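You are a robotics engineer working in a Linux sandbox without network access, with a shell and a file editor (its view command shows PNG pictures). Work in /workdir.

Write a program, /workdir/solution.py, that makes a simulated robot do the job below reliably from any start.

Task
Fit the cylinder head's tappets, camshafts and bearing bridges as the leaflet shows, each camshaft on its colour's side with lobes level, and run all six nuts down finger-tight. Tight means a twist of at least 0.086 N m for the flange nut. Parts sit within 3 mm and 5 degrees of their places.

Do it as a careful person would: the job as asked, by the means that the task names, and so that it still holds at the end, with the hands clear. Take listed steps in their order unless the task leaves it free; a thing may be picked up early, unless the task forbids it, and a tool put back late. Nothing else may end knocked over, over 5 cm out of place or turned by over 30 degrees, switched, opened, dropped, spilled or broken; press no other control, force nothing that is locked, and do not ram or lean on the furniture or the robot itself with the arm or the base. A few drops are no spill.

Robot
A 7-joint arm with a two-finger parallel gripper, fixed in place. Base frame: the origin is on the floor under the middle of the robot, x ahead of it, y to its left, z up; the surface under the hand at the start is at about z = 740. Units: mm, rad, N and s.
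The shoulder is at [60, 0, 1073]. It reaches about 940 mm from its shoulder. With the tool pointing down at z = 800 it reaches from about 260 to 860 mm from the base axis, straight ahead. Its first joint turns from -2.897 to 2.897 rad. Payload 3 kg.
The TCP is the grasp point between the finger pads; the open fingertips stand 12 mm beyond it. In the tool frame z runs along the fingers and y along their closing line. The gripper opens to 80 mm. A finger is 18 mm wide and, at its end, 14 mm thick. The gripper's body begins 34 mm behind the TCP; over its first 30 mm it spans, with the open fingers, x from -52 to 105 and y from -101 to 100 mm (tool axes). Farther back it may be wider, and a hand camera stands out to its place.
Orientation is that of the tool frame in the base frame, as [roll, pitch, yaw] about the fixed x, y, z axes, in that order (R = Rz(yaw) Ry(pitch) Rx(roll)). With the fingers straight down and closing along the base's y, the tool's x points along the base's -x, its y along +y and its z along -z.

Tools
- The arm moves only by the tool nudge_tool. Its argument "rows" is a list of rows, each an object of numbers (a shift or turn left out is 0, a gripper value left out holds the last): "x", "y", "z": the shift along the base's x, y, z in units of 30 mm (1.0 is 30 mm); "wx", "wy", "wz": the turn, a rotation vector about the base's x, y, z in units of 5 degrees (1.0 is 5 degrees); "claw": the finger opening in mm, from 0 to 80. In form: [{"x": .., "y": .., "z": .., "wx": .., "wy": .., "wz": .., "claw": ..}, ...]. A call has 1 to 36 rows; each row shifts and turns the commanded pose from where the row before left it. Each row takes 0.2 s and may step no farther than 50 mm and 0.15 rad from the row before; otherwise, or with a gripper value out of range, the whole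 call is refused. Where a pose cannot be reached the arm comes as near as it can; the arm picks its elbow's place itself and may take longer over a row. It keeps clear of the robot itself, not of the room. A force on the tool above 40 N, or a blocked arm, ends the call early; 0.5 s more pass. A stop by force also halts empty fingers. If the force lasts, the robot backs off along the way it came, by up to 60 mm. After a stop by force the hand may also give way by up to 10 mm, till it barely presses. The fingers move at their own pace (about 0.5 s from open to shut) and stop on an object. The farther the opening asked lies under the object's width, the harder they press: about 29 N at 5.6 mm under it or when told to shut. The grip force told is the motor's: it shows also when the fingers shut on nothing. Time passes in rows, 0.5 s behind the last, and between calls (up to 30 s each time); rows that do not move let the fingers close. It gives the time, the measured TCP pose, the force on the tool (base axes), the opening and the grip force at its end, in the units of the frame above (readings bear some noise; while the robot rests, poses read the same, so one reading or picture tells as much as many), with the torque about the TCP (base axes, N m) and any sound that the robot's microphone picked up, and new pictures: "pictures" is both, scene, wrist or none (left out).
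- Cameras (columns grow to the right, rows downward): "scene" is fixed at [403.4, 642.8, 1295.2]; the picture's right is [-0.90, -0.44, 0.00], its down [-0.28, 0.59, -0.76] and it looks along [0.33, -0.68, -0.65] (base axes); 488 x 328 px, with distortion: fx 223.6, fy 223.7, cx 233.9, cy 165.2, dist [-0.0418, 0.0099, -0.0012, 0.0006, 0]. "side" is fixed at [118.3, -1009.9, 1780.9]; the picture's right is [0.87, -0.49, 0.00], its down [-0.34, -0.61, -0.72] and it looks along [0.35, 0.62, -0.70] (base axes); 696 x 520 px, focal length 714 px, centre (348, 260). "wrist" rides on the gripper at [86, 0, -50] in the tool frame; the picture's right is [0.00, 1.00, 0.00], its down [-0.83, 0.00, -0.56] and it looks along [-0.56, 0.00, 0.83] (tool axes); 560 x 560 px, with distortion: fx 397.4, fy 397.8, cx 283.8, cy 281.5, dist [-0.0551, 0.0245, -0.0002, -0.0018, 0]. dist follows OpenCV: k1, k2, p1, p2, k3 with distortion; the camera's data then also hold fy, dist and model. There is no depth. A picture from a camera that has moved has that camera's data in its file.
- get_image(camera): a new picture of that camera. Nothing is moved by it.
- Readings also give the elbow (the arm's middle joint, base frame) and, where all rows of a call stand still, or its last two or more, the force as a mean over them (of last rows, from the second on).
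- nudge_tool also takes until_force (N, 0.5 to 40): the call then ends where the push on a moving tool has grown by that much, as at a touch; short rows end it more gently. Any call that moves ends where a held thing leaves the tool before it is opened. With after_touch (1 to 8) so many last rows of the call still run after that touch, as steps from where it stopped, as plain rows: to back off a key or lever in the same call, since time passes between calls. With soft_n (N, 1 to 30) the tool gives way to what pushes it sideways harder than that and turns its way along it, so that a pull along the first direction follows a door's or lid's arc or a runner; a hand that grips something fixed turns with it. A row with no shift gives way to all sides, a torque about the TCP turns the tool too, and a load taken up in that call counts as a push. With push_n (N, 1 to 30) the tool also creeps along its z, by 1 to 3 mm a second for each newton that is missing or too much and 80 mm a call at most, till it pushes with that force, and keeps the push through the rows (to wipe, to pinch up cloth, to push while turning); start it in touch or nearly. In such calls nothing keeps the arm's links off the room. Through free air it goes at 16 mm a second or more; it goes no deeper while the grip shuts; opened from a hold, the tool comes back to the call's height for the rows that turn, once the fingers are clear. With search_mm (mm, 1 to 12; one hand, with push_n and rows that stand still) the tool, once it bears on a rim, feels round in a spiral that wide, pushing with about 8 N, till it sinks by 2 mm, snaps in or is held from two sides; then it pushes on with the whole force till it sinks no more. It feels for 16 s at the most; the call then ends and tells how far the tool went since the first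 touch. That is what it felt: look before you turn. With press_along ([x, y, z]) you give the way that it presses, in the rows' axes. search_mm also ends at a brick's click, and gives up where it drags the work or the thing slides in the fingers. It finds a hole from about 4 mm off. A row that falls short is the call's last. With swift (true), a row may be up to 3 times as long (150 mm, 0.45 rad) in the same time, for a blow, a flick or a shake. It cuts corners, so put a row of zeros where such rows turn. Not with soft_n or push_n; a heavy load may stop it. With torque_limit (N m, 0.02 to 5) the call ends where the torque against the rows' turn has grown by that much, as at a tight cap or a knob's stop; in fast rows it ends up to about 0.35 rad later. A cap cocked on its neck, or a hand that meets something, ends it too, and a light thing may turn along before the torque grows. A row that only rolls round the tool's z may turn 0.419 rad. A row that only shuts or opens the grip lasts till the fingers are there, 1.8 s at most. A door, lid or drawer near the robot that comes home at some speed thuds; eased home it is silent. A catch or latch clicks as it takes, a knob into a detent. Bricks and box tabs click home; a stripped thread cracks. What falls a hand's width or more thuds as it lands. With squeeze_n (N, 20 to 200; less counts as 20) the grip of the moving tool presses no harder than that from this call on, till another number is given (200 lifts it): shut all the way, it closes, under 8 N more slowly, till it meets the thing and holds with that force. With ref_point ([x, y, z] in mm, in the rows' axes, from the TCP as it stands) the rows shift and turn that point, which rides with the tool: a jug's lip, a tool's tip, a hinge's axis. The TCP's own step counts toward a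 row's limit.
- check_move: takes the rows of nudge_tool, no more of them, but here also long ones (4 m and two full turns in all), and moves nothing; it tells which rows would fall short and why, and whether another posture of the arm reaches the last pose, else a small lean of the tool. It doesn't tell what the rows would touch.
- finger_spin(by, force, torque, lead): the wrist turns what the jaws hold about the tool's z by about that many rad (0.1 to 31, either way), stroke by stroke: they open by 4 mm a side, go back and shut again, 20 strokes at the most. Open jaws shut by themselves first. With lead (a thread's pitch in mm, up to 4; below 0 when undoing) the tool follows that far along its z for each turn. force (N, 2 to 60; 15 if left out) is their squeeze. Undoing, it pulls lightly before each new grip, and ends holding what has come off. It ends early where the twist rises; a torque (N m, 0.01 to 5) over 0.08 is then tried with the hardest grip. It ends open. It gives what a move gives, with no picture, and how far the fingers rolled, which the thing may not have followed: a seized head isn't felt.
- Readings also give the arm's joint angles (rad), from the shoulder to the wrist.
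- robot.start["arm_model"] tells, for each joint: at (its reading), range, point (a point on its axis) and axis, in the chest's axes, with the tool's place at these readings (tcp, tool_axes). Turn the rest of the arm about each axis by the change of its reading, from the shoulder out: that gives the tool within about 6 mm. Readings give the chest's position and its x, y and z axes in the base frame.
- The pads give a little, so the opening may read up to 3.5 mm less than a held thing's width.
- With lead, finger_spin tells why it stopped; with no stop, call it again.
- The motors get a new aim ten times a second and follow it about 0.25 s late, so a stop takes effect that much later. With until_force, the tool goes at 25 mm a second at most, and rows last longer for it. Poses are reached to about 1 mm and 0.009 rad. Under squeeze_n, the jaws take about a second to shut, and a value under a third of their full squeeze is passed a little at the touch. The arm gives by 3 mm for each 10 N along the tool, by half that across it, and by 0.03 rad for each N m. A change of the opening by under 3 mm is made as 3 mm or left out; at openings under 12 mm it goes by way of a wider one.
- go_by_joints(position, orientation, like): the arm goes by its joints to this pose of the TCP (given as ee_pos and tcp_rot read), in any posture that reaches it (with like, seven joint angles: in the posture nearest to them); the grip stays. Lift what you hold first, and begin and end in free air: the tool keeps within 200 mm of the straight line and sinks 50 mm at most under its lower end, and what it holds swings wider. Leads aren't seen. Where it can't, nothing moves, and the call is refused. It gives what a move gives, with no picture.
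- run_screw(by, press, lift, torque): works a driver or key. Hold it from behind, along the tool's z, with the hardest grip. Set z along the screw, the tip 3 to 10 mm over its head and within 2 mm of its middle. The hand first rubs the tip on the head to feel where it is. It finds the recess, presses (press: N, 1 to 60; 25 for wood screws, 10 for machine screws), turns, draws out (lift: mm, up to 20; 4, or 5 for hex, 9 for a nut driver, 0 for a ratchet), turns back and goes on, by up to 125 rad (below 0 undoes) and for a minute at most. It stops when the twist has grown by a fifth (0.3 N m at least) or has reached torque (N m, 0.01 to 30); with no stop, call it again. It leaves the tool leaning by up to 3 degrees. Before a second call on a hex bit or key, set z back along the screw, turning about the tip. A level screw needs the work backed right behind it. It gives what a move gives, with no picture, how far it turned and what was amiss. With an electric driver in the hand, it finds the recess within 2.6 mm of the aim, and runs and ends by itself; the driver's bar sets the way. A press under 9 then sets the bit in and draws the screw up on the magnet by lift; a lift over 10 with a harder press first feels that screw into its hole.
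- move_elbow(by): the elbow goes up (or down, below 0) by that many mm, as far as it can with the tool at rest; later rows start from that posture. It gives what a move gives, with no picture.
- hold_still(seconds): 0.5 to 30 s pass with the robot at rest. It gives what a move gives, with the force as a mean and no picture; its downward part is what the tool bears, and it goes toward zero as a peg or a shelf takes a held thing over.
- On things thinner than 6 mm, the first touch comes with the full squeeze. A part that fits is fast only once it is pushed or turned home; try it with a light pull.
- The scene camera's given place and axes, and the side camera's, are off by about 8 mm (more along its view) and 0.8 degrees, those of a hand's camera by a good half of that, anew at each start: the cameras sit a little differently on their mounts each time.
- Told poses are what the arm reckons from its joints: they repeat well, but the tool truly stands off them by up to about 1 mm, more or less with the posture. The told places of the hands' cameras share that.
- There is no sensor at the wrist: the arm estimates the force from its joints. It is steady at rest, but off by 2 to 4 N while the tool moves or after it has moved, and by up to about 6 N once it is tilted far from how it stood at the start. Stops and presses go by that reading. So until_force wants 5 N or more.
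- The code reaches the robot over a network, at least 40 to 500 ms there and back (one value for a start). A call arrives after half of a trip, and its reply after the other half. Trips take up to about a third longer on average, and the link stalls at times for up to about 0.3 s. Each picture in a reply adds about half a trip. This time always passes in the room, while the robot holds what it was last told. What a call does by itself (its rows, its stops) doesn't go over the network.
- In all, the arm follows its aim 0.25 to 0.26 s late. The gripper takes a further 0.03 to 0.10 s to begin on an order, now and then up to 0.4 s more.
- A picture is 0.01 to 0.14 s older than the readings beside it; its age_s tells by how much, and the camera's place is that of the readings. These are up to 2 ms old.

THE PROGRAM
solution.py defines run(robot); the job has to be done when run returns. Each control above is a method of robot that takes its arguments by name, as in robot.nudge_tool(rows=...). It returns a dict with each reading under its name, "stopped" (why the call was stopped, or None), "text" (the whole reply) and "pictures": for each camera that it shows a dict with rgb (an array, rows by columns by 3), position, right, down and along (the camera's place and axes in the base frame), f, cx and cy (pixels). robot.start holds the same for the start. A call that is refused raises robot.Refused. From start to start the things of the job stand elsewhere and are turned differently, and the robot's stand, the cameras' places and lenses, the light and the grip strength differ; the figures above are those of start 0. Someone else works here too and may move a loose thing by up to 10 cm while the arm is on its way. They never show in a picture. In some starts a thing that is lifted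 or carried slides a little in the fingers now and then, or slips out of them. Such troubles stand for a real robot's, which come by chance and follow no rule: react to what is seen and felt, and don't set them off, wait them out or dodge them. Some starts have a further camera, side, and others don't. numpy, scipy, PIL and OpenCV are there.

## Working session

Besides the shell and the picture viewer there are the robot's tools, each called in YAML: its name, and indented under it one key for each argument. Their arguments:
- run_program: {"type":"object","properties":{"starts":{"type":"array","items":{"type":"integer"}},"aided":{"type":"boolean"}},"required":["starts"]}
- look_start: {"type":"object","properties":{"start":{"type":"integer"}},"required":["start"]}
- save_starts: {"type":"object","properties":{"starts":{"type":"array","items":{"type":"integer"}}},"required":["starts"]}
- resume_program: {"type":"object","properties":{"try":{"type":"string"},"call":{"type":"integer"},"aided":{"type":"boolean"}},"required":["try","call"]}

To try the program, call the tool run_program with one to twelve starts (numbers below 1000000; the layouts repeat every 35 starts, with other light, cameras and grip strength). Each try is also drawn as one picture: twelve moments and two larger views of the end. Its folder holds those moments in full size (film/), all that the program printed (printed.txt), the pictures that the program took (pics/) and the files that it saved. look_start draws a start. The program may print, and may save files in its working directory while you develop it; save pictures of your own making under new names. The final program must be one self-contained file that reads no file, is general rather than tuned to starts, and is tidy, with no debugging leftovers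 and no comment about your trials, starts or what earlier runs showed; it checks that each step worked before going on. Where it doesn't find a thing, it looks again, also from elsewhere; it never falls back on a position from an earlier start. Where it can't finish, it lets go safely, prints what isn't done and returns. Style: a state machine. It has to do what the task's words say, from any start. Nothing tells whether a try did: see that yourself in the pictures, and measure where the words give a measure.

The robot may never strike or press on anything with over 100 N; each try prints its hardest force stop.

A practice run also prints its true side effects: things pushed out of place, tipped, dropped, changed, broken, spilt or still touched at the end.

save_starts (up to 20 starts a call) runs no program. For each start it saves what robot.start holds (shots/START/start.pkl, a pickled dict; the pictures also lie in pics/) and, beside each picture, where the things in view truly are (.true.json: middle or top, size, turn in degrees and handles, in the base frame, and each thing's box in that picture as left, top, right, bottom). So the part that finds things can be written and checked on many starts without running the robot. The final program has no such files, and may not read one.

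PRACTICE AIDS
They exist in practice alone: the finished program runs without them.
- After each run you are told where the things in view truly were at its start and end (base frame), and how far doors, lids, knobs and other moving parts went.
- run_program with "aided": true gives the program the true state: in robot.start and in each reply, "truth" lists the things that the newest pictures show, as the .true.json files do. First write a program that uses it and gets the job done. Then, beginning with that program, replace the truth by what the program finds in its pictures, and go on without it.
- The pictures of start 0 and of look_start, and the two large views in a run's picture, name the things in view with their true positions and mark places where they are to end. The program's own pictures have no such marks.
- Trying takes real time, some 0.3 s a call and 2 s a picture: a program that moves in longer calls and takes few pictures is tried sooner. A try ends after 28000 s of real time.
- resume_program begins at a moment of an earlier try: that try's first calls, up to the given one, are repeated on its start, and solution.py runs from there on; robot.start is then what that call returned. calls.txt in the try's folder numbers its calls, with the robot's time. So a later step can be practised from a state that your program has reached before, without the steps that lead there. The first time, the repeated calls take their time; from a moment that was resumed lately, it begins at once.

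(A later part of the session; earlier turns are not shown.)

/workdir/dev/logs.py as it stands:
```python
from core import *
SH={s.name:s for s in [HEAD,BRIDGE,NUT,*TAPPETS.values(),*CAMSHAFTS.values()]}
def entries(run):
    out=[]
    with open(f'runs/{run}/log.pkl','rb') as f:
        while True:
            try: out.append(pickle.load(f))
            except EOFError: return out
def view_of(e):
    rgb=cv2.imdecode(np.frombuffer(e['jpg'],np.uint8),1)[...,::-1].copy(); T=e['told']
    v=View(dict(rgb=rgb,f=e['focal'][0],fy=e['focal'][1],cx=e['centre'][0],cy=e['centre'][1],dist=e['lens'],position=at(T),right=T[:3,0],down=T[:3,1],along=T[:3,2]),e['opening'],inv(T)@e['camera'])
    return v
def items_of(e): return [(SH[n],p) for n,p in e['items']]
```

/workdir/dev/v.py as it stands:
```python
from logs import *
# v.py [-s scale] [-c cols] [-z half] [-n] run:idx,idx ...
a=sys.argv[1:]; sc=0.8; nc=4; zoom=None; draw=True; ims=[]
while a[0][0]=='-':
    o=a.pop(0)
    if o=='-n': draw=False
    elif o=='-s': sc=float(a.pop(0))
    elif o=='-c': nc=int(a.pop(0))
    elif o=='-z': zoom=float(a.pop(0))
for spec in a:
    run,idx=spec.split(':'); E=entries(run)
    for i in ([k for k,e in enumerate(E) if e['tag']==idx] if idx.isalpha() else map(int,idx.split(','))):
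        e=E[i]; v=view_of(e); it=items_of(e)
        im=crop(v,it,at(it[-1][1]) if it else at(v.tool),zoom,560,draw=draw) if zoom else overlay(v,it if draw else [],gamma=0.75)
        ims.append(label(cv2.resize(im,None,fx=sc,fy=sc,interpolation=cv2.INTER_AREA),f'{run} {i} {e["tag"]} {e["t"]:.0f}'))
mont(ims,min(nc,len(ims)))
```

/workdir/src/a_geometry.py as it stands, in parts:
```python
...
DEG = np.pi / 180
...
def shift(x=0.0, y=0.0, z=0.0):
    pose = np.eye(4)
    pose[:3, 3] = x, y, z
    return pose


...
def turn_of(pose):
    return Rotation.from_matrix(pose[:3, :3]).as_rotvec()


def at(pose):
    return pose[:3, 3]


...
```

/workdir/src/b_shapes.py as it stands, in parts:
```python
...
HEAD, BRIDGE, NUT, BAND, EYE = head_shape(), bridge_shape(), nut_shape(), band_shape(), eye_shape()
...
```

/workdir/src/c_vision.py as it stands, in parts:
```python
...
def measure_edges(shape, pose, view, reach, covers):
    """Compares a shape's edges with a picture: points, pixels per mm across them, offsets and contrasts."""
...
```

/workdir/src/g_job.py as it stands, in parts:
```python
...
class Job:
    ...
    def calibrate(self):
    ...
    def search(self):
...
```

View /workdir/pics/a.png

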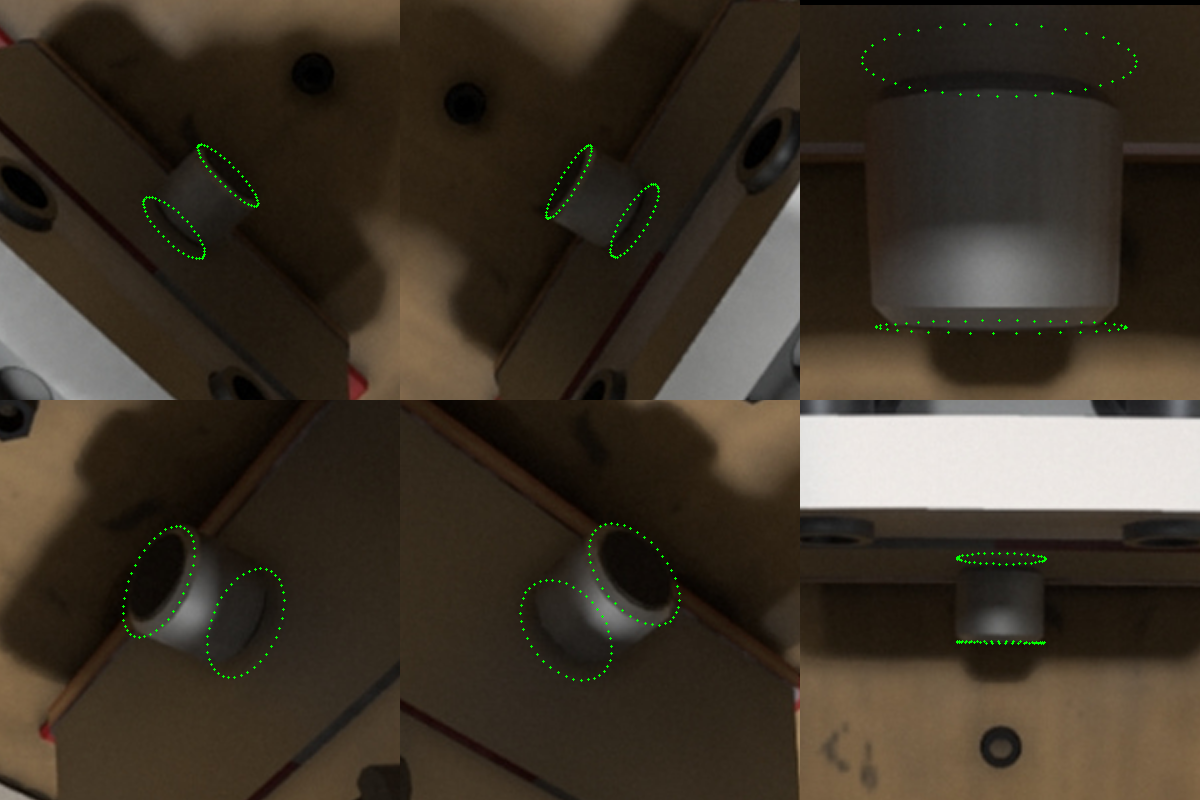

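```bash
cd /workdir && ./n 023_start430 295 760 190 | grep -v "^[0-9]* # " | grep -vE "align|settled| head q" | head -120
```

```text
296 held red tappet q0.68 [0.6 0.2 -0.9][0.1 0.3 -0. ] w 26.80
297 held red tappet q0.68 [0.3 0.2 -0.7][0.1 0.2 -0. ] w 26.80
298 held red tappet q0.68 [0.5 0.2 -0.8][0.1 0.2 -0. ] w 26.80
301 insert gap 8.44 [-0.3 -0. -8.5][0.2 0. 0.2] [1.5, 1.7, -0.5]
303 verify red tappet q0.82 [0.1 0.1 -0.6][-0.4 -0.3 0. ] 
303 move blue camshaft [281.8 -17.8 -58.3] fit c1.4 [-45.2 -0. 6. ] -> [0. 40. 24.] [-180. -0. 6.]
307 peek q0.42 [-0.1 0.4 0.2][-0.1 -0. 0.1]
312 down 0.00 [-1.3 1. 0.3][-0.3 -0.1 0.1]
314 grip 37.40 40.80
316 held blue camshaft q0.74 [2.1 0.2 1. ][3.3 -23.4 -0.3] w 37.40
321 STOP stopped in row 13: the held thing left the tool; the commanded pose is now the measured one [772.8, 214.8, 921.5] [-0.1, 1.0, 0.0]
321 SOUND ['heard: thud']
321 LOST blue camshaft [180.6 -5.9 70.1]
335 have blue camshaft 1 
335 have red camshaft 1 
335 have bridge 3 [-352. -100.]1.54 [-155. -95.]1.52 [-288. -131.]1.52 [60. -239.]1.10
335 leads q0.48 s1.97 [231. 34. -40.] t11 | q0.25 s1.40 [231. 35. -52.] t142
375 examined q0.55 s2.12 [230.4 34.2 -39.5] t13
375 move blue camshaft [230.4 34.2 -39.5] fit c2.9 [-178. 12.8 -2.6] -> [0. 40. 24.] [-180. -0. 0.]
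408 peek q0.64 [-0.1 0.2 0.2][0.3 0.2 0. ]
413 down 0.00 [0.3 1.5 -0.7][-0. 0.3 -0.2]
415 grip 37.40 41.30
417 held blue camshaft q0.71 [-0.4 0.2 -0.5][1.8 0. -0.1] w 37.40
423 held blue camshaft q0.66 [-0.5 0.4 1.8][6.4 -3.6 0.1] w 37.40
425 held blue camshaft q0.72 [-0.4 0.3 1.7][5.9 -3.5 0.1] w 37.40
429 insert gap -0.08 [-0.7 -0.1 0. ][-0.1 -0.1 -0.1] [0.6, 0.5, -1.1]
432 verify blue camshaft q0.66 [0.1 -0.2 -0.2][-0. -0. 0.1] 
463 leads 
463 move red camshaft [299.8 63.3 -58.3] fit c2.5 [138.9 -0. -6. ] -> [0. -40. 24.] [-180. -0. -6.]
481 peek q0.63 [-0.5 -0.6 -0.9][2.3 -0. -0.2]
486 down 0.00 [-0.4 2.5 1.9][-0.2 -0. -0.1]
489 grip 37.60 40.80
491 held red camshaft q0.63 [-1.1 0.2 -0.3][2.2 0. -0.1] w 37.60
496 held red camshaft q0.70 [-1.2 0.3 -0.2][2.2 -0.1 -0.3] w 37.60
498 held red camshaft q0.70 [-1.1 0.3 -0.3][2.1 -0. -0.3] w 37.60
500 held red camshaft q0.71 [-1.1 0.3 -0.2][2.4 -0. -0.3] w 37.60
502 held red camshaft q0.70 [-1.1 0.3 -0.3][2.3 -0. -0.2] w 37.60
506 insert gap -0.34 [-1.3 0.1 0.3][-0.2 0.2 -0. ] [0.0, -1.2, -2.7]
509 verify red camshaft q0.64 [-0.2 0. 0.1][-0.2 -0.1 -0. ] 
511 verify blue camshaft q0.68 [0.1 -0.2 -0.3][1.2 0.1 0. ] 
514 verify red camshaft q0.70 [-0.3 -0. -0.3][-0.6 0.1 -0. ] 
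514 move bridge [-352.4 -99.6 -89. ] fit c1.5 [-133.7 -0. -0. ] -> [0. 0. 35.] [90. -0. 0.]
518 peek q0.77 [0. 0.2 0.3][0. 0. -0.]
522 down 0.00 [-2. -0.4 1.1][-0.2 0.1 0.3]
524 grip 17.80 41.00
526 held bridge q0.82 [0.5 0.1 0. ][0. 0.2 -0.2] w 17.80
528 STOP stopped in row 4: the held thing left the tool; the commanded pose is now the measured one [343.0, 503.3, 811.1] [-3.0, -1.1, -1.9]
528 LOST bridge [-314.1 -76. -36.1]
537 squared [1.038, -0.349, 0.019, 2.133, 0.005, 1.36, -0.785]
550 have bridge 3 [-155. -95.]1.52
550 leads q0.59 s2.72 [-234. -51. -88.] t1 | q0.54 s2.70 [-334. -92. -87.] t0
590 examined q0.69 s2.89 [-234.2 -51.1 -89. ] t1 | q0.15 s1.66 [-188.2 -73.5 -90.7] t0 | q0.16 s1.60 [-275.9 -75. -89.1] t1 | q0.12 s1.45 [-281.9 -28. -89.5] t0 | q0.17 s1.36 [-110.2 -39.7 -
590 move bridge [-154.9 -94.7 -89. ] fit c5.8 [32. -32. -0.] -> [0. 0. 35.] [90. -32. 0.]
609 peek q0.78 [0.3 0.8 0.8][0. 0. 0.1]
614 down 0.00 [-1.1 0.6 -0. ][0.1 -0.3 0.3]
615 grip 18.00 41.00
617 held bridge q0.14 [-2.9 -0.3 -3. ][0.1 -6.9 0.5] w 18.00
621 held bridge q0.20 [-3.1 0. -5.4][0. -13.9 0.2] w 18.00
622 held bridge q0.12 [-2.5 -0.1 -5.2][0.1 -13.9 0.4] w 18.00
629 insert gap 5.20 [-2.4 1. -4.6][-0.2 0. -0. ] [-0.4, 1.5, 1.8]
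631 verify bridge q0.51 [0.1 0.4 5.2][-0.9 -0. 0.2] 
631 LOST bridge [-1.2 -0.4 90.4]
646 have bridge 3 [-234. -51.]2.89
646 have nut 6 [319. -184.]1.47 [323. -95.]1.38 [238. -172.]1.35 [400. -139.]1.34 [149. -127.]1.32 [197. -121.]1.31 [-332. -21.]1.15
646 leads q0.74 s2.09 [1. 0. 39.] t2 | q0.21 s1.59 [-10. 36. 1.] t1 | q0.14 s1.49 [-10. 103. -27.] t25 | q0.13 s1.47 [-0. 109. -33.] t25 | q0.42 s1.45 [2. 1. 54.] t3 | q0.14 s1.41 [-37. 15. 
686 examined q0.66 s2.33 [0.3 0.2 39.1] t3 | q0.26 s1.53 [-99.8 0. 39.2] t0 | q0.21 s1.41 [-99.5 0.6 59.9] t1 | q0.16 s1.32 [-21.3 19.5 22.1] t18 | q0.15 s1.31 [17.9 33.3 29.9] t19 | q0.14 s
686 move bridge [0.3 0.2 39.1] fit c2.5 [44.9 2.2 1.9] -> [0. 0. 35.] [90. -0. 0.]
705 peek q0.81 [-0.5 -0.8 0.5][-0.6 -0.1 0. ]
709 down 0.00 [-0.9 0.6 -0.7][0.2 -0.4 -0.2]
711 grip 17.80 41.40
712 held bridge q0.69 [-0.1 0.2 -0.7][0. -0.1 0.3] w 17.80
714 held bridge q0.75 [-0.2 0.2 -0.6][0.1 -0.2 0.3] w 17.80
715 held bridge q0.72 [-0.1 0.2 -0.7][0.1 -0.2 0.3] w 17.80
721 insert gap 5.77 [0.2 1. -5.8][-0.4 -0.1 0.2] [-0.1, 1.2, 6.3]
724 verify bridge q0.78 [0.4 -0.2 4.3][-2.5 -0.1 0. ] 
724 LOST bridge [-0.9 -1.3 86.2]
740 have bridge 3 [-234. -51.]2.89
740 have nut 6 [319. -184.]1.47 [323. -95.]1.38 [238. -172.]1.35 [400. -139.]1.34 [149. -127.]1.32 [197. -121.]1.31 [-332. -21.]1.15
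740 leads q0.53 s2.34 [1. -0. 44.] t6 | q0.22 s1.61 [-11. 34. 1.] t5 | q0.17 s1.53 [-10. 100. -25.] t26 | q0.18 s1.50 [-18. 50. -0.] t4 | q0.14 s1.48 [0. 108. -33.] t26 | q0.14 s1.42 [-36. 1
```

```bash
cd /workdir && ./n 023_start430 505 700 190 | grep "^[0-9]* # " | tr '\n' ' '; ./n 023_start430 612 632 190; grep -n "camshaft" runs/023_start430/printed.txt | head
```

```text
509 # 111 verify 511 # 112 verify 514 # 113 verify 518 # 114 peek 526 # 115 held 550 # 116 again 550 # 117 again 550 # 118 again 590 # 119 examine 590 # 120 examine 590 # 121 examine 609 # 122 peek 617 # 123 held 621 # 124 held 621 # 125 align 622 # 126 held 622 # 127 align 631 # 128 verify 646 # 129 again 646 # 130 again 646 # 131 again 686 # 132 examine 686 # 133 examine 686 # 134 examine 614 down 0.00 [-1.1 0.6 -0. ][0.1 -0.3 0.3]
614 settled [0.4 -0.4 -0.1][0.1 -0.3 0.3]
615 grip 18.00 41.00
617 held bridge q0.14 [-2.9 -0.3 -3. ][0.1 -6.9 0.5] w 18.00
617 # 123 held
621 held bridge q0.20 [-3.1 0. -5.4][0. -13.9 0.2] w 18.00
621 # 124 held
621 head q0.35 [-0.4 -0. -0. ][0. 0. -0.]
621 align [1.1 1.1 -0.1][-0.1 0.3 -0.4] 1.45
621 # 125 align
622 held bridge q0.12 [-2.5 -0.1 -5.2][0.1 -13.9 0.4] w 18.00
622 # 126 held
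622 head q0.39 [-0.2 0. 0.2][0. 0. -0.1]
622 align [0.2 0.1 0.9][0. -0.2 0.2] 0.31
622 # 127 align
629 insert gap 5.20 [-2.4 1. -4.6][-0.2 0. -0. ] [-0.4, 1.5, 1.8]
631 head q0.38 [-0.1 0.4 0.4][0. 0. 0.]
631 verify bridge q0.51 [0.1 0.4 5.2][-0.9 -0. 0.2] 
631 # 128 verify
631 LOST bridge [-1.2 -0.4 90.4]
```

```bash
cd /workdir && python3 dev/v.py -s 1 -c 3 023_start430:122,123,124,126,128,132
```

```text
(no output)
```

View /workdir/pics/a.png

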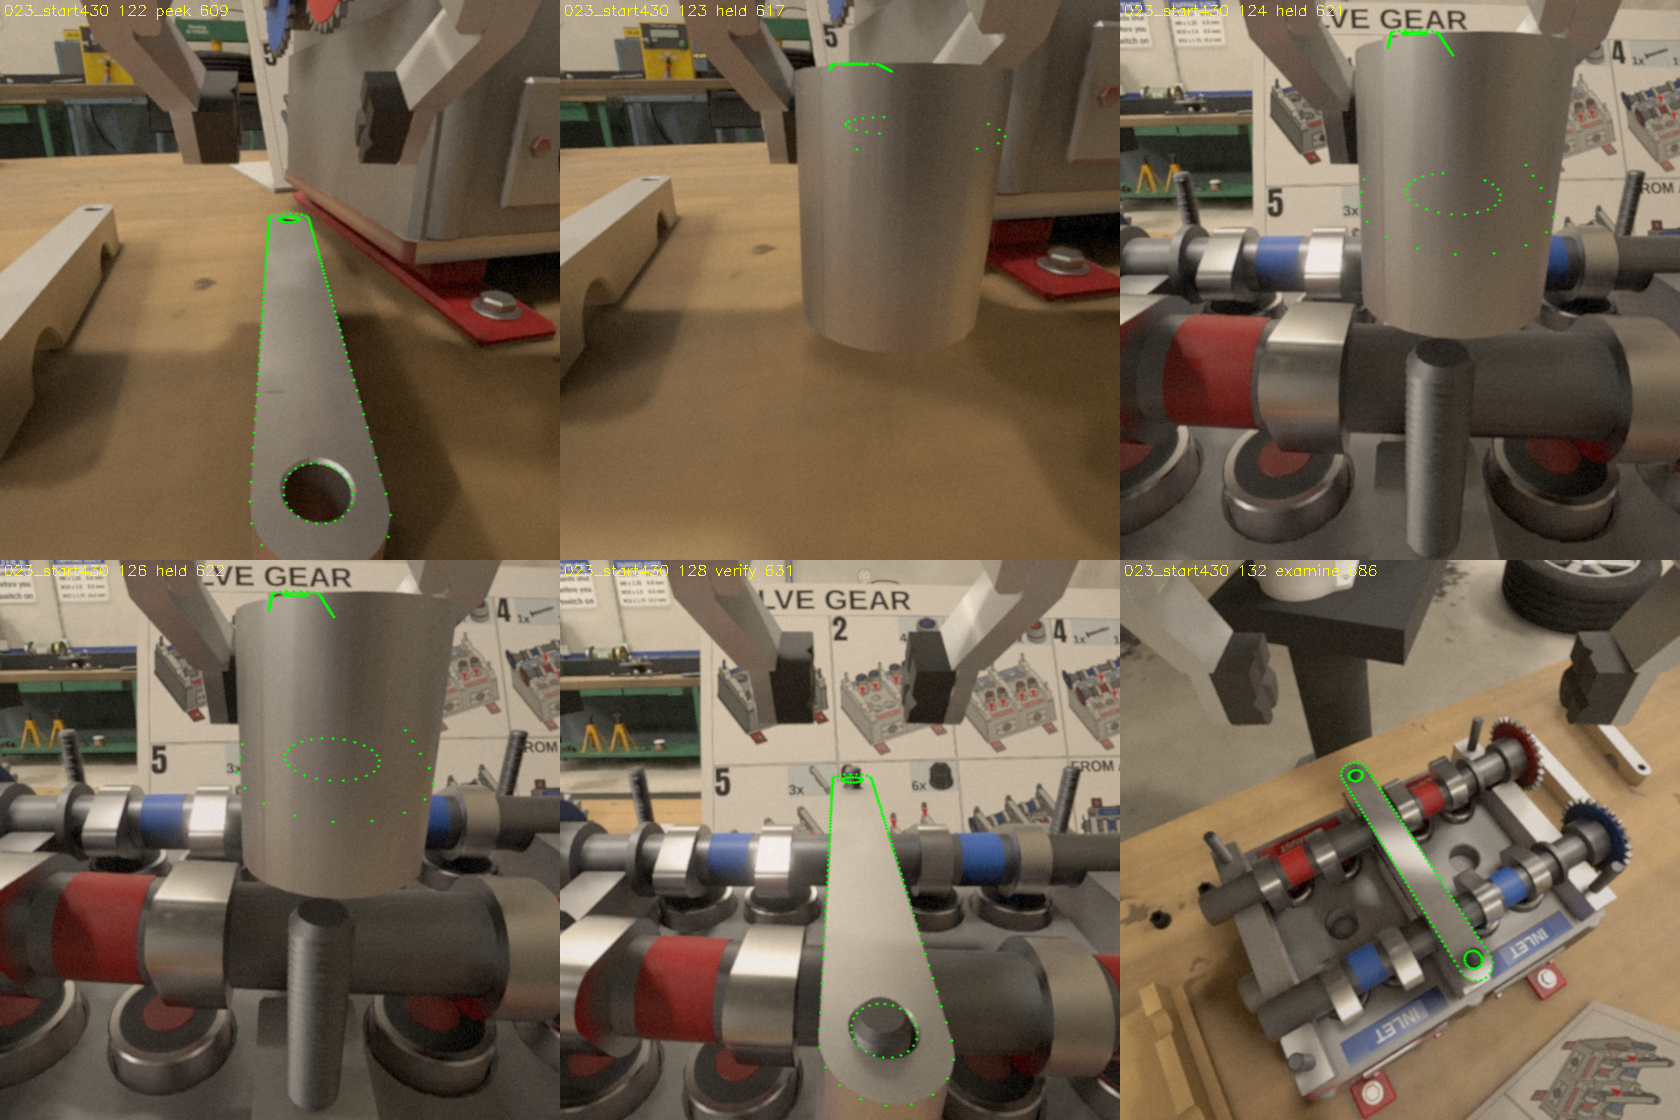

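```bash
cd /workdir && ./n 023_start420 236 420 230 | grep -vE "align|settled| head q" | head -50; cat dev/t_mv.py; cat dev/t_map.py
```

```text
238 down 0.00 [0.2 0.9 -0.2][-0.4 0.4 -0.1]
240 grip 26.90 27.20
241 held red tappet q0.87 [0.6 0.3 0.8][0.7 -0.8 -0. ] w 26.90
241 # 54 held
244 STOP stopped in row 12: the held thing left the tool; the commanded pose is now the measured one [592.2, -3.6, 908.0] [1.5, 1.7, -1.2]
244 SOUND ['heard: thud']
244 LOST red tappet [-98.2 18.1 54. ]
257 # 55 again
257 # 56 again
257 # 57 again
257 have red tappet 2 [-179. 78.]1.53
257 leads q0.46 s2.37 [-192. 86. -88.] t12 | q0.44 s2.00 [-134. 55. -89.] t176 | q0.54 s1.83 [-122. 43. -87.] t91 | q0.13 s1.42 [-77. 11. 11.] t176 | q0.14 s1.40 [-30. 11. 11.] t177 | q0.30 s1.38 [-85. 105. -76.] t90
292 examined q0.42 s1.64 [-190.3 85.4 -87.6] t11
292 # 58 examine
292 # 59 examine
292 # 60 examine
306 examined q0.54 s2.38 [-131.7 53.2 -86.1] t91 | q0.34 s1.49 [-119.8 43.8 -86.5] t97 | q0.24 s1.43 [-94.2 43.2 26.2] t179 | q0.22 s1.38 [-97.9 83.2 36.3] t178 | q0.16 s1.28 [-95.7 30.7 37.4] t178 | q0.34 s1.26 [-122.4 61.5 -86.8
306 # 61 examine
306 # 62 examine
306 # 63 examine
306 move red tappet [-178.6 77.9 -87. ] fit c2.5 [-75. -0. -0.] -> [31. -40. -5.] [0. -0. -0.]
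324 peek q0.11 [0.7 0.2 0. ][0. 0. 0.]
324 # 64 peek
324 MISSED red tappet [-178.6 77.9 -87. ]
336 # 65 again
336 # 66 again
336 # 67 again
336 leads 
336 move red tappet [-187.3 84.1 -87. ] fit c2.6 [-75. -0. -0.] -> [31. -40. -5.] [0. -0. -0.]
351 peek q0.82 [0.4 0.6 0.3][0. 0. 0.]
351 # 68 peek
355 down 0.00 [1. -2. -0.8][0.2 -0.1 0.3]
357 grip 26.90 26.80
359 held red tappet q0.82 [0.4 0.3 0.5][0.1 -0.3 0. ] w 26.90
359 # 69 held
364 held red tappet q0.87 [0.4 0.4 0.5][0.1 -0.5 0. ] w 26.90
364 # 70 held
365 held red tappet q0.87 [0.4 0.4 0.5][0.2 -0.4 0. ] w 26.90
365 # 72 held
369 insert gap 7.84 [1.3 1.3 -7.8][-0.1 0.4 -0. ] [-3.7, -0.4, -0.1]
372 verify red tappet q0.94 [-0.2 0. -0.2][-0.4 -0.8 0. ] 
372 # 74 verify
379 squared [-0.253, -0.342, -0.017, 2.128, 0.003, 1.354, -0.789]
402 # 75 search
402 # 76 search
402 # 77 search
402 # 78 search
402 # 79 search
402 # 80 search
402 # 81 search
from replay import *
# t_mv.py run:t ... : what the planner does with the part examined then
for spec in sys.argv[1:]:
    run,t=spec.split(':'); b,G,kind=state_at('013_start'+run if '_' not in run else run,float(t))
    part=Part(kind,G[0]['items'][0][1],3,0.7,fallen=True); b.adopt(part); t0=time.time()
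    m=b.move_for([part],b.next_seats())
    print(spec,kind.name,hp(b,part.pose),f'{time.time()-t0:.0f}s',end=' ')
    if m: print(m.grasp.use,f'c{m.cost:.1f}',(np.array(attitude(m.pick))/DEG).round(),'->','seat' if m.seat else hp(b,m.goal))
    else:
        terrain=b.terrain(but=part); grasps=kind.grasps+kind.rescues
        picks=[b.pick(part,g,terrain)[0] for g in grasps]
        print('NONE; feasible picks',sum(c<np.inf for c in picks),'of',len(picks),'slope',np.round(np.arcsin(part.pose[2,0])/DEG), 'stretch',b.arm.stretch(shift(*at(part.pose))@hand(0)).round())
from t_plan import *
# t_map.py layout kind : where round the head a fallen upright part can be picked
s=int(sys.argv[1]); kind={'nut':NUT_KIND,'tap':TAPPET_KINDS['blue']}[sys.argv[2]]
b=build(s); b.loose=[]
for x in b.seats: x.filled=x.step<(6 if kind is NUT_KIND else 2)
r=kind.width/2+(2 if kind is NUT_KIND else 0); solid=Terrain(corners_of([q for q in HEAD.solids if q.corners[:,2].min()<-95],b.head))
terrain=b.terrain()
for y in range(140,-141,-10):
    row=''
    for x in list(range(-170,-95,6))+[-60,-30,0,30,60]+list(range(98,171,6)):
        pose=b.head@flat(x,y,-100+kind.rest,0.3)
        if solid.height(at(pose),int(r)-1)>TABLE+1: row+='#'; continue
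        part=Part(kind,pose,3,measured=True); c=np.inf
        for g in kind.grasps:
            c=min(c,b.pick(part,g,terrain)[0]-g.cost)
            if c<1.5: break
        row+='.' if c<1.5 else '+' if c<3.5 else '*' if c<np.inf else 'X'
    print(f'{y:5d} {row}',flush=True)
```

```bash
cd /workdir && python3 dev/v.py -s 1 -c 3 023_start420:55,56,57,61,62,63; python3 dev/t_mv.py 023_start420:306; cat dev/replay.py dev/core.py dev/t_plan.py
```

```text
023_start420:306 red tappet [-132.   53.  -86.] t90 0s NONE; feasible picks 0 of 96 slope -90.0 stretch 493.0
from logs import *
class R: pass
def bench_of(run, idx, filled):
    E=entries(run); e=E[idx]; s=int(run.split('start')[1])%35
    r=R(); r.start=pickle.load(open(f'shots/{s}/start.pkl','rb')); arm=Arm(r)
    b=Bench(arm,e['head']); b.others=[x for x in E if 'others' in x][-1]['others']
    K={k.name:k for k in KINDS}
    b.loose=[Part(K[n],p,1.4) for n,p in e['items']]
    for st in b.seats: st.filled=filled(st)
    return b,E
K={k.name:k for k in KINDS}
def state_at(run, t, tag='examine'):
    """bench as logged with the first group of views of a tag at or after time t"""
    E=entries(run); i=next(i for i,e in enumerate(E) if e['tag']==tag and e['t']>=t-0.6); e=E[i]
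    group=[x for x in E[i:i+9] if x['tag']==tag and x['t']==e['t']]
    s=int(run.split('start')[1])%35
    r=R(); r.start=pickle.load(open(f'shots/{s}/start.pkl','rb')); arm=Arm(r); arm.aim=e['aim']
    b=Bench(arm,e['head']); b.others=[x for x in E if 'others' in x][0]['others']
    b.loose=[Part(K[n],p,sc,fallen=f) for n,p,sc,f in e['loose']]; b.racks={K[n]:p for n,p in e['racks'].items()}
    for st,f in zip(b.seats,e['filled']): st.filled=f
    return b,group,K[e['kind']]
def hp(b,pose): return f"{at(inv(b.head)@pose).round()} t{np.arccos(np.clip(pose[2,2],-1,1))/DEG:.0f}"
import glob as _g, os as _o
_d=_o.path.dirname(_o.path.abspath(__file__))+'/../src/'
for _f in sorted(_g.glob(_d+'[a-y]_*.py')): exec(compile(open(_f).read(),_f,'exec'))
import pickle, time, json, sys
np.set_printoptions(precision=2,suppress=True,linewidth=200)
def overlay(view,items,s=1.0,gamma=1.0,rot=True):
    im=cv2.resize(np.ascontiguousarray(view.rgb[...,::-1]),None,fx=s,fy=s,interpolation=cv2.INTER_CUBIC)
    if gamma!=1: im=(255*(im/255.)**gamma).astype(np.uint8)
    for it in items:
        shape,pose=it[:2]; covers=it[2] if len(it)>2 else ()
        e=traced_in(pose,shape.edges(carried(inv(pose),at(view.camera))))[:,0]; e=e[view.shows(e,covers)]
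        for p in view.project(e)[0]: cv2.circle(im,tuple(int(v) for v in np.round(((p+.5)*s-.5)*16)),12,(0,255,0),-1,cv2.LINE_AA,4)
    return cv2.rotate(im,cv2.ROTATE_180) if rot else im
def label(im,t): 
    im=np.ascontiguousarray(im); cv2.putText(im,str(t),(3,15),0,0.5,(0,255,255),1); return im
def mont(ims,nc,out='pics/a.png',scale=1.0):
    ims=[cv2.resize(i,None,fx=scale,fy=scale,interpolation=cv2.INTER_CUBIC if scale>1 else cv2.INTER_AREA) for i in ims]
    while len(ims)%nc: ims.append(np.zeros_like(ims[0]))
    cv2.imwrite(out,np.vstack([np.hstack(ims[r*nc:(r+1)*nc]) for r in range(len(ims)//nc)]))
def xyyaw(p): return np.r_[at(p),heading(p[:,0])/DEG]
def crop(view,items,P,half,size=300,gamma=0.7,draw=True):
    c=view.project(np.array(P,float))[0]; S=size/2/half; M=np.array([[-S,0,size/2+S*c[0]],[0,-S,size/2+S*c[1]]])
    im=cv2.warpAffine(np.ascontiguousarray(view.rgb[...,::-1]),M,(size,size),flags=cv2.INTER_CUBIC); im=(255*(im/255.)**gamma).astype(np.uint8)
    for it in items if draw else []:
        shape,pose=it[:2]; covers=it[2] if len(it)>2 else ()
        e=traced_in(pose,shape.edges(carried(inv(pose),at(view.camera))))[:,0]; e=e[view.shows(e,covers)]
        for p in view.project(e)[0]: cv2.circle(im,tuple(int(v) for v in np.round((M[:,:2]@p+M[:,2])*16)),14,(0,255,0),-1,cv2.LINE_AA,4)
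    return im
from core import *
H,TR=pickle.load(open('dev/lay.pkl','rb'))
class R: pass
def build(s):
    r=R(); r.start=pickle.load(open(f'shots/{s}/start.pkl','rb')); arm=Arm(r)
    yaw=heading(H[s][:,0]); loc=carried(turn(-yaw*Z),at(H[s])); loc[:2]=np.round(loc[:2]/25)*25; loc[2]=840; head=flat(*carried(turn(yaw*Z),loc),yaw)
    b=Bench(arm,head)
    for t in TR[s]:
        n=t['name']; k=TAPPET_KINDS['blue' if 'wide' in n else 'red'] if 'tappet' in n else CAMSHAFT_KINDS[n.split()[0]] if 'cam' in n else BRIDGE_KIND if 'bridge' in n else NUT_KIND
        p=flat(*t['centre'][:2],740+k.rest,t['yaw']*DEG)@shift(12 if 'cam' in n else 0); b.loose.append(Part(k,p))
        if 'cam' in n: b.racks[k]=p
    return b
if __name__=='__main__':
  for s in map(int,sys.argv[1:]):
    b=build(s); out=[]; t=time.time()
    for it in range(30):
        op=[x for x in b.seats if not x.filled]
        if not op: break
        seats=[x for x in op if x.step==op[0].step]; parts=[p for p in b.loose if any(p.kind is x.kind for x in seats)]
        m=b.best_move(seats) if parts else None
        if m is None:
            if parts: out.append(f'STUCK {parts[0].kind.name} {[carried(inv(b.head),at(p.pose))[:2].round() for p in parts]}')
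            for x in seats: x.filled=True
            b.loose=[p for p in b.loose if p not in parts]; continue
        a=np.array(attitude(m.pick))/DEG
        if m.cost>14: out.append(f"{m.part.kind.name}{carried(inv(b.head),at(m.part.pose))[:2].round()} c{m.cost:.1f} p{a[1]:.0f} r{a[2]:.0f} y{at(m.grasp.tool)[1]:.0f} "+('' if m.seat else 'ASIDE '+m.grasp.use))
        k=m.part.kind
        if 'cam' in k.name and (m.cost>3 or not m.grasp.bulge): out.append(f'CAM c{m.cost:.1f} b{m.grasp.bulge:.1f} r{a[2]:.0f}')
        ov=shift(z=k.peek)@m.pick
        if b.arm.route(ov,b.terrain(),hand_points(round(k.to_take(m.grasp)))) is None: out.append(f'NOWAY pick {k.name} {b.arm.stretch(ov):.0f}')
        lo=min(b.arm.stretch(ov),b.arm.stretch(shift(z=k.peek)@m.place))
        if lo<215: out.append(f'low {k.name} {lo:.0f}')
        b.arm.aim=shift(z=k.peek-15)@m.pick; b.loose.remove(m.part)
        if m.grasp.use not in('drag','push') and b.arm.route(shift(z=k.entry+7 if m.seat else 20)@m.place,b.terrain(),np.r_[hand_points(round(k.width+m.grasp.bulge)),carried(m.held,k.shape.skin)]) is None: out.append(f'NOWAY place {k.name}')
        if m.seat: m.seat.filled=True
        else: m.part.pose=m.place@m.held; b.loose.append(m.part)
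        b.arm.aim=shift(z=k.peek)@m.place
    if out: print(s,round(time.time()-t),'; '.join(out)[:420],flush=True)
```

View /workdir/pics/a.png

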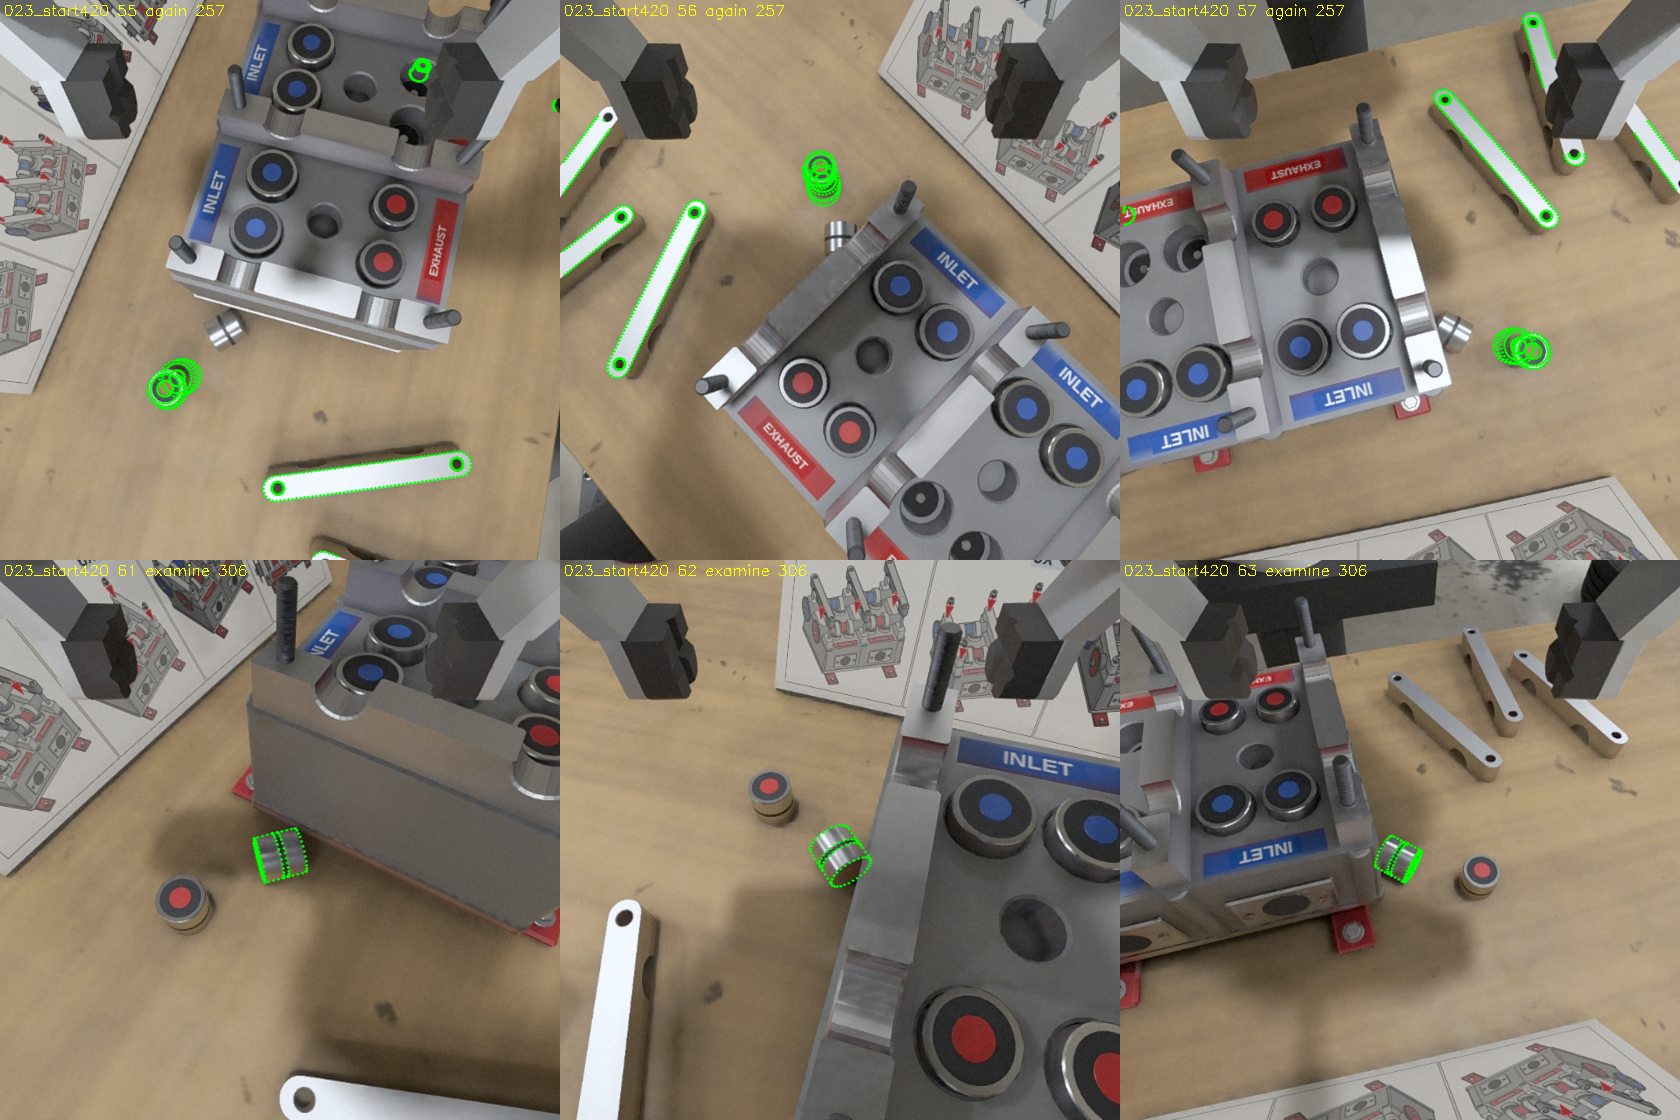

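```bash
cd /workdir && cat > dev/t_bias.py <<'EOF'
import glob,re,numpy as np
np.set_printoptions(precision=1,suppress=True,linewidth=200)
num=r'(-?[\d.]+)'
for d in sorted(glob.glob('runs/01[47]_*')+glob.glob('runs/023_*')):
    L=open(d+'/notes.txt').read().splitlines()
    cal=[l for l in L if ' cal [' in l][-1]; c=[float(x) for x in re.findall(num,cal.split('cal')[1])]
    out=[]
    for k in('tappet','bridge','nut'):
        v=[[float(x) for x in re.findall(num,l.split(' q')[1])][:4] for l in L if ' held ' in l and k in l and ' q' in l]
        v=np.array([x for x in v if x[0]>0.5]); out.append(np.median(v[:,1:],0) if len(v) else np.zeros(3))
    g=[float(re.search(r'gap (\S+)',l)[1]) for i,l in enumerate(L) if ' insert gap' in l and any('held nut' in x for x in L[i-6:i])]
    print(d[5:],f'z{c[2]:.1f}',np.array(c[6:9]),*out,np.array(g[:6]))
EOF
python3 dev/t_bias.py; cat dev/t_cal.py
```

```text
014_start355 z839.9 [3.2 1.  3.9] [-0.2 -0.1 -0.6] [-0.1 -0.2  0.3] [ 0.5 -0.1  0. ] [8.  7.9 8.3 8.1 8.  7.9]
014_start358 z840.3 [ 1.6  1.2 -3.2] [0.1 0.  0.2] [-0.2  0.   0.4] [-0.3  0.  -0.1] [7.9 7.6 7.5 7.3 7.5 7.5]
014_start363 z842.3 [ 2.9  2.9 -3.5] [ 0.3  0.4 -0.2] [-0.4  0.5 -0.1] [-0.4  0.4 -0.1] [7.8 7.7 7.8 7.5 7.5 7.3]
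014_start369 z840.8 [11.8 -0.5  2.8] [0.2 0.  0. ] [-0.1 -0.1  0.6] [ 0.1 -0.1 -0.1] [7.8 7.5 7.4 7.5]
014_start373 z841.0 [-1.9  0.7  1.9] [0.1 0.3 0.2] [ 0.2  0.3 -0.2] [ 0.5  0.3 -0.3] [ 8.   7.7 12.5 12.7 12.5  7.5]
014_start377 z840.5 [ 3.7  0.8 -5.3] [ 0.2 -0.3  0.5] [ 0.2 -0.3  0.3] [ 0.  -0.3  0.1] [7.  6.3 6.5 7.1 6.2 7. ]
014_start380 z839.3 [ 0.5 -6.   4.2] [-1.2  0.2 -0.4] [0. 0. 0.] [0. 0. 0.] []
014_start381 z841.0 [-1.1 -2.  -6.6] [ 0.2  0.3 -0.3] [0.1 0.3 0.2] [-0.6  0.3 -0.2] [6.5 6.4 8.8 6.8 6.4 6.7]
017_start390 z840.3 [-2.  -1.8 -1.5] [-0.2  0.1  0. ] [0.6 0.1 0.2] [0.7 0.1 0.1] [7.7 7.5 7.5 7.6 7.7 7.5]
017_start391 z839.6 [-1.5 -3.  -0.3] [-0.1  0.3  0.1] [-0.2  0.4 -0.4] [0.  0.4 0.1] [8.2 7.8 7.8 7.6 7.3 7.4]
017_start393 z839.6 [-2.9  0.3 -1.4] [ 0.3 -0.1  0.2] [0.  0.  0.1] [0.7 0.  0.1] [7.5 7.3 7.5 7.4 7.5 7.6]
017_start397 z838.5 [-4.1  1.3  6.4] [0.4 0.4 0.2] [ 0.4  0.4 -0.3] [ 0.3  0.4 -0.1] [7.6 8.1 8.7 8.  8.  7.9]
017_start399 z839.8 [-1.1 -1.6  2.7] [0.3 0.3 0.1] [ 0.6  0.3 -0.4] [ 0.9  0.3 -0.1] [7.5 8.1 7.9 7.9 7.6 8.2]
017_start402 z840.3 [-0.9  3.5 -3.1] [ 0.2 -0.1  0.4] [ 0.9 -0.1 -0.4] [-0.7 -0.1  0.4] [7.3 7.1 7.1 6.6 8.9 6.7]
017_start404 z840.4 [-2.  -4.2  1.5] [-0.6  0.3  0.4] [ 0.3  0.2 -0.1] [-0.4  0.2  0. ] [7.7 7.7 7.9 7.7 7.7 7.8]
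017_start406 z841.0 [-1.7 -0.8  1.7] [ 0.  -0.1  0.3] [-0.6 -0.1  0.3] [ 0.8 -0.1 -0.1] [7.5 7.4 7.8 7.9 7.8 7.7]
017_start408 z840.4 [ 1.2 -2.6  2. ] [ 0.   0.2 -0.2] [0.4 0.2 0. ] [-0.5  0.2 -0.4] [6.8 7.4 7.5 7.4 7.4 8.6]
017_start409 z840.0 [-2.7  1.2  7.5] [-0.2  0.2  0.2] [-0.5  0.2 -0.4] [ 0.4  0.2 -0.5] [7.4 7.1 7.1 7.3 7.9 7.4]
023_start420 z840.1 [ 1.  -5.2 -5.4] [ 0.2  0.3 -0.1] [0. 0. 0.] [0. 0. 0.] []
023_start421 z841.1 [-0.1 -5.5 -4.1] [ 0.  -0.1 -0.4] [ 0.2 -0.2  1. ] [-1.1 -0.1  0.4] [6.8 6.4 8.9 6.4 7.1 6.3]
023_start422 z840.6 [0.1 1.1 6.7] [-0.4  0.   0.1] [ 0.   0.  -0.4] [-0.1  0.   0.2] [7.5 7.3 8.2 7.5 7.7 7.7]
023_start423 z840.3 [-0.9  3.2  8.7] [0.1 0.1 0.3] [-0.8  0.1  0.3] [-0.2  0.1 -0.3] [7.9 7.7 7.5 7.8 7.9 7.7]
023_start424 z840.7 [ -2.8   3.3 -13.8] [ 1.8  0.1 -2.4] [ 1.7  0.1 -2. ] [ 1.7  0.  -1.7] [ 9.8  9.8 10.   9.4 10.  10. ]
023_start427 z839.6 [ 0.8 -2.5 10.2] [0.4 0.  0.5] [ 0.2 -0.1  0.2] [ 0.3 -0.1 -0.6] [7.5 7.7 7.7 7.6 7.5]
023_start429 z839.6 [-0.7 -0.9  3.4] [ 0.5  0.3 -0.1] [-0.4  0.2  0.1] [-0.2  0.3 -0.2] [7.  7.5 7.8 7.  6.9 7.5]
023_start430 z840.2 [ 5.5  0.9 -8.2] [ 0.3  0.2 -0.2] [ 0.4  0.2 -0.3] [0. 0. 0.] []
023_start431 z840.8 [ 0.6 -1.1 -3.7] [0.  0.2 0.1] [ 0.6  0.1 -0.3] [ 0.8  0.1 -0.1] [7.7 8.  7.7 7.5 7.7 7.8]
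023_start433 z840.1 [-0.4  1.8  8.7] [ 0.5 -0.1  0.2] [ 0.7 -0.1  0.2] [ 0.4 -0.1 -0.3] [7.7 7.6 7.8 7.9 7.8 7.4]
023_start435 z840.0 [-1.3 -3.   4.4] [ 0.3  0.4 -0.2] [0.  0.4 0.6] [ 0.3  0.4 -0.1] [6.9 6.6 7.  7.3 6.9 7. ]
023_start436 z839.5 [-2.  -1.6 -1.2] [ 0.7  0.  -0.4] [-0.2  0.  -0.1] [-0.2  0.  -0.1] [8.  7.7 8.3 8.2 8.  8.3]
from logs import *
for run in sys.argv[1:]:
    E=entries('023_start'+run); cal=[view_of(e) for e in E if e['tag']=='cal']; sv=[view_of(e) for e in E if e['tag']=='survey']
    S=[e for e in E if e['tag']=='survey'][0]; head=S['head']; marks=[(SH[n],p) for n,p in S['items'] if 'tappet' in n][:8]
    c0=inv(cal[0].told)@cal[0].camera
    al=[e for e in E if e['tag']=='align'][0]; near=view_of(al)
    out=[at(c0)]
    h,c=calibrate(head,marks,cal+sv,(3,2,2,1.5)); out.append(np.r_[at(c),at(h)[2]])
    near.camera=near.told@c
    h,c=calibrate(h,marks,cal+sv+[near],(5,3,2,2,1.5)); out.append(np.r_[at(c),at(h)[2]])
    print(run,*[o.round(1) for o in out],'dist',norm(at(near.camera)-at(head)).round(),flush=True)
```

```bash
cd /workdir && cat > dev/t_foc.py <<'EOF'
from logs import *
for run in sys.argv[1:]:
    E=entries('023_start'+run)
    S=[e for e in E if e['tag']=='survey'][0]; head=S['head']; marks=[(SH[n],p) for n,p in S['items'] if 'tappet' in n][:8]
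    print(run, E[0]['focal'], E[0]['centre'], E[0]['lens']*100)
    for k in (0.985,1,1.015):
        vs=[view_of(e) for e in E if e['tag'] in('cal','survey')]
        for v in vs: v.focal=v.focal*k; v.camera=v.camera@shift(z=-(k-1)*330)
        h,c=calibrate(head,marks,vs,(4,3,3,2,2,1.5,1.5,1.5))
        r=[]
        for v in vs:
            p,g,o,ct=measure_edges(HEAD,h,v,1.5,[]); r.append(np.mean((np.abs(o)<0.4)*(ct>6)) if len(o) else 0)
        print(' ',k,at(c).round(1),(turn_of(c)/DEG).round(2),at(h).round(1),np.array(r).round(2),np.mean(r).round(3),flush=True)
EOF
python3 dev/t_foc.py 424 423
```

```text
424 [397.4 397.8] [283.8 281.5] [-5.51  2.45 -0.02 -0.18  0.  ]
  0.985 [-2.7  3.4 -8.7] [0.22 0.03 0.23] [476.7 265.3 840.6] [0.51 0.49 0.51 0.55 0.57 0.58 0.62 0.42 0.64 0.7  0.8 ] 0.581
  1 [ -2.8   3.3 -13.8] [0.2  0.04 0.22] [476.8 265.3 840.7] [0.48 0.6  0.51 0.57 0.59 0.56 0.53 0.53 0.66 0.7  0.76] 0.589
  1.015 [ -2.7   3.2 -19.2] [0.17 0.04 0.21] [476.7 265.3 841. ] [0.48 0.6  0.51 0.46 0.56 0.59 0.49 0.55 0.58 0.64 0.75] 0.565
423 [397.4 397.8] [283.8 281.5] [-5.51  2.45 -0.02 -0.18  0.  ]
  0.985 [-0.9  3.2 13.7] [ 0.09  0.14 -0.2 ] [406.6 406.6 840.1] [0.48 0.56 0.57 0.41 0.48 0.42 0.4  0.54 0.57 0.65 0.68] 0.524
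  1 [-0.9  3.2  8.6] [ 0.09  0.14 -0.2 ] [406.6 406.6 840.3] [0.48 0.55 0.59 0.5  0.48 0.5  0.49 0.49 0.6  0.63 0.63] 0.539
  1.015 [-0.9  3.3  3.6] [ 0.09  0.15 -0.21] [406.6 406.6 840.5] [0.47 0.53 0.56 0.48 0.45 0.56 0.44 0.42 0.54 0.58 0.65] 0.516
```

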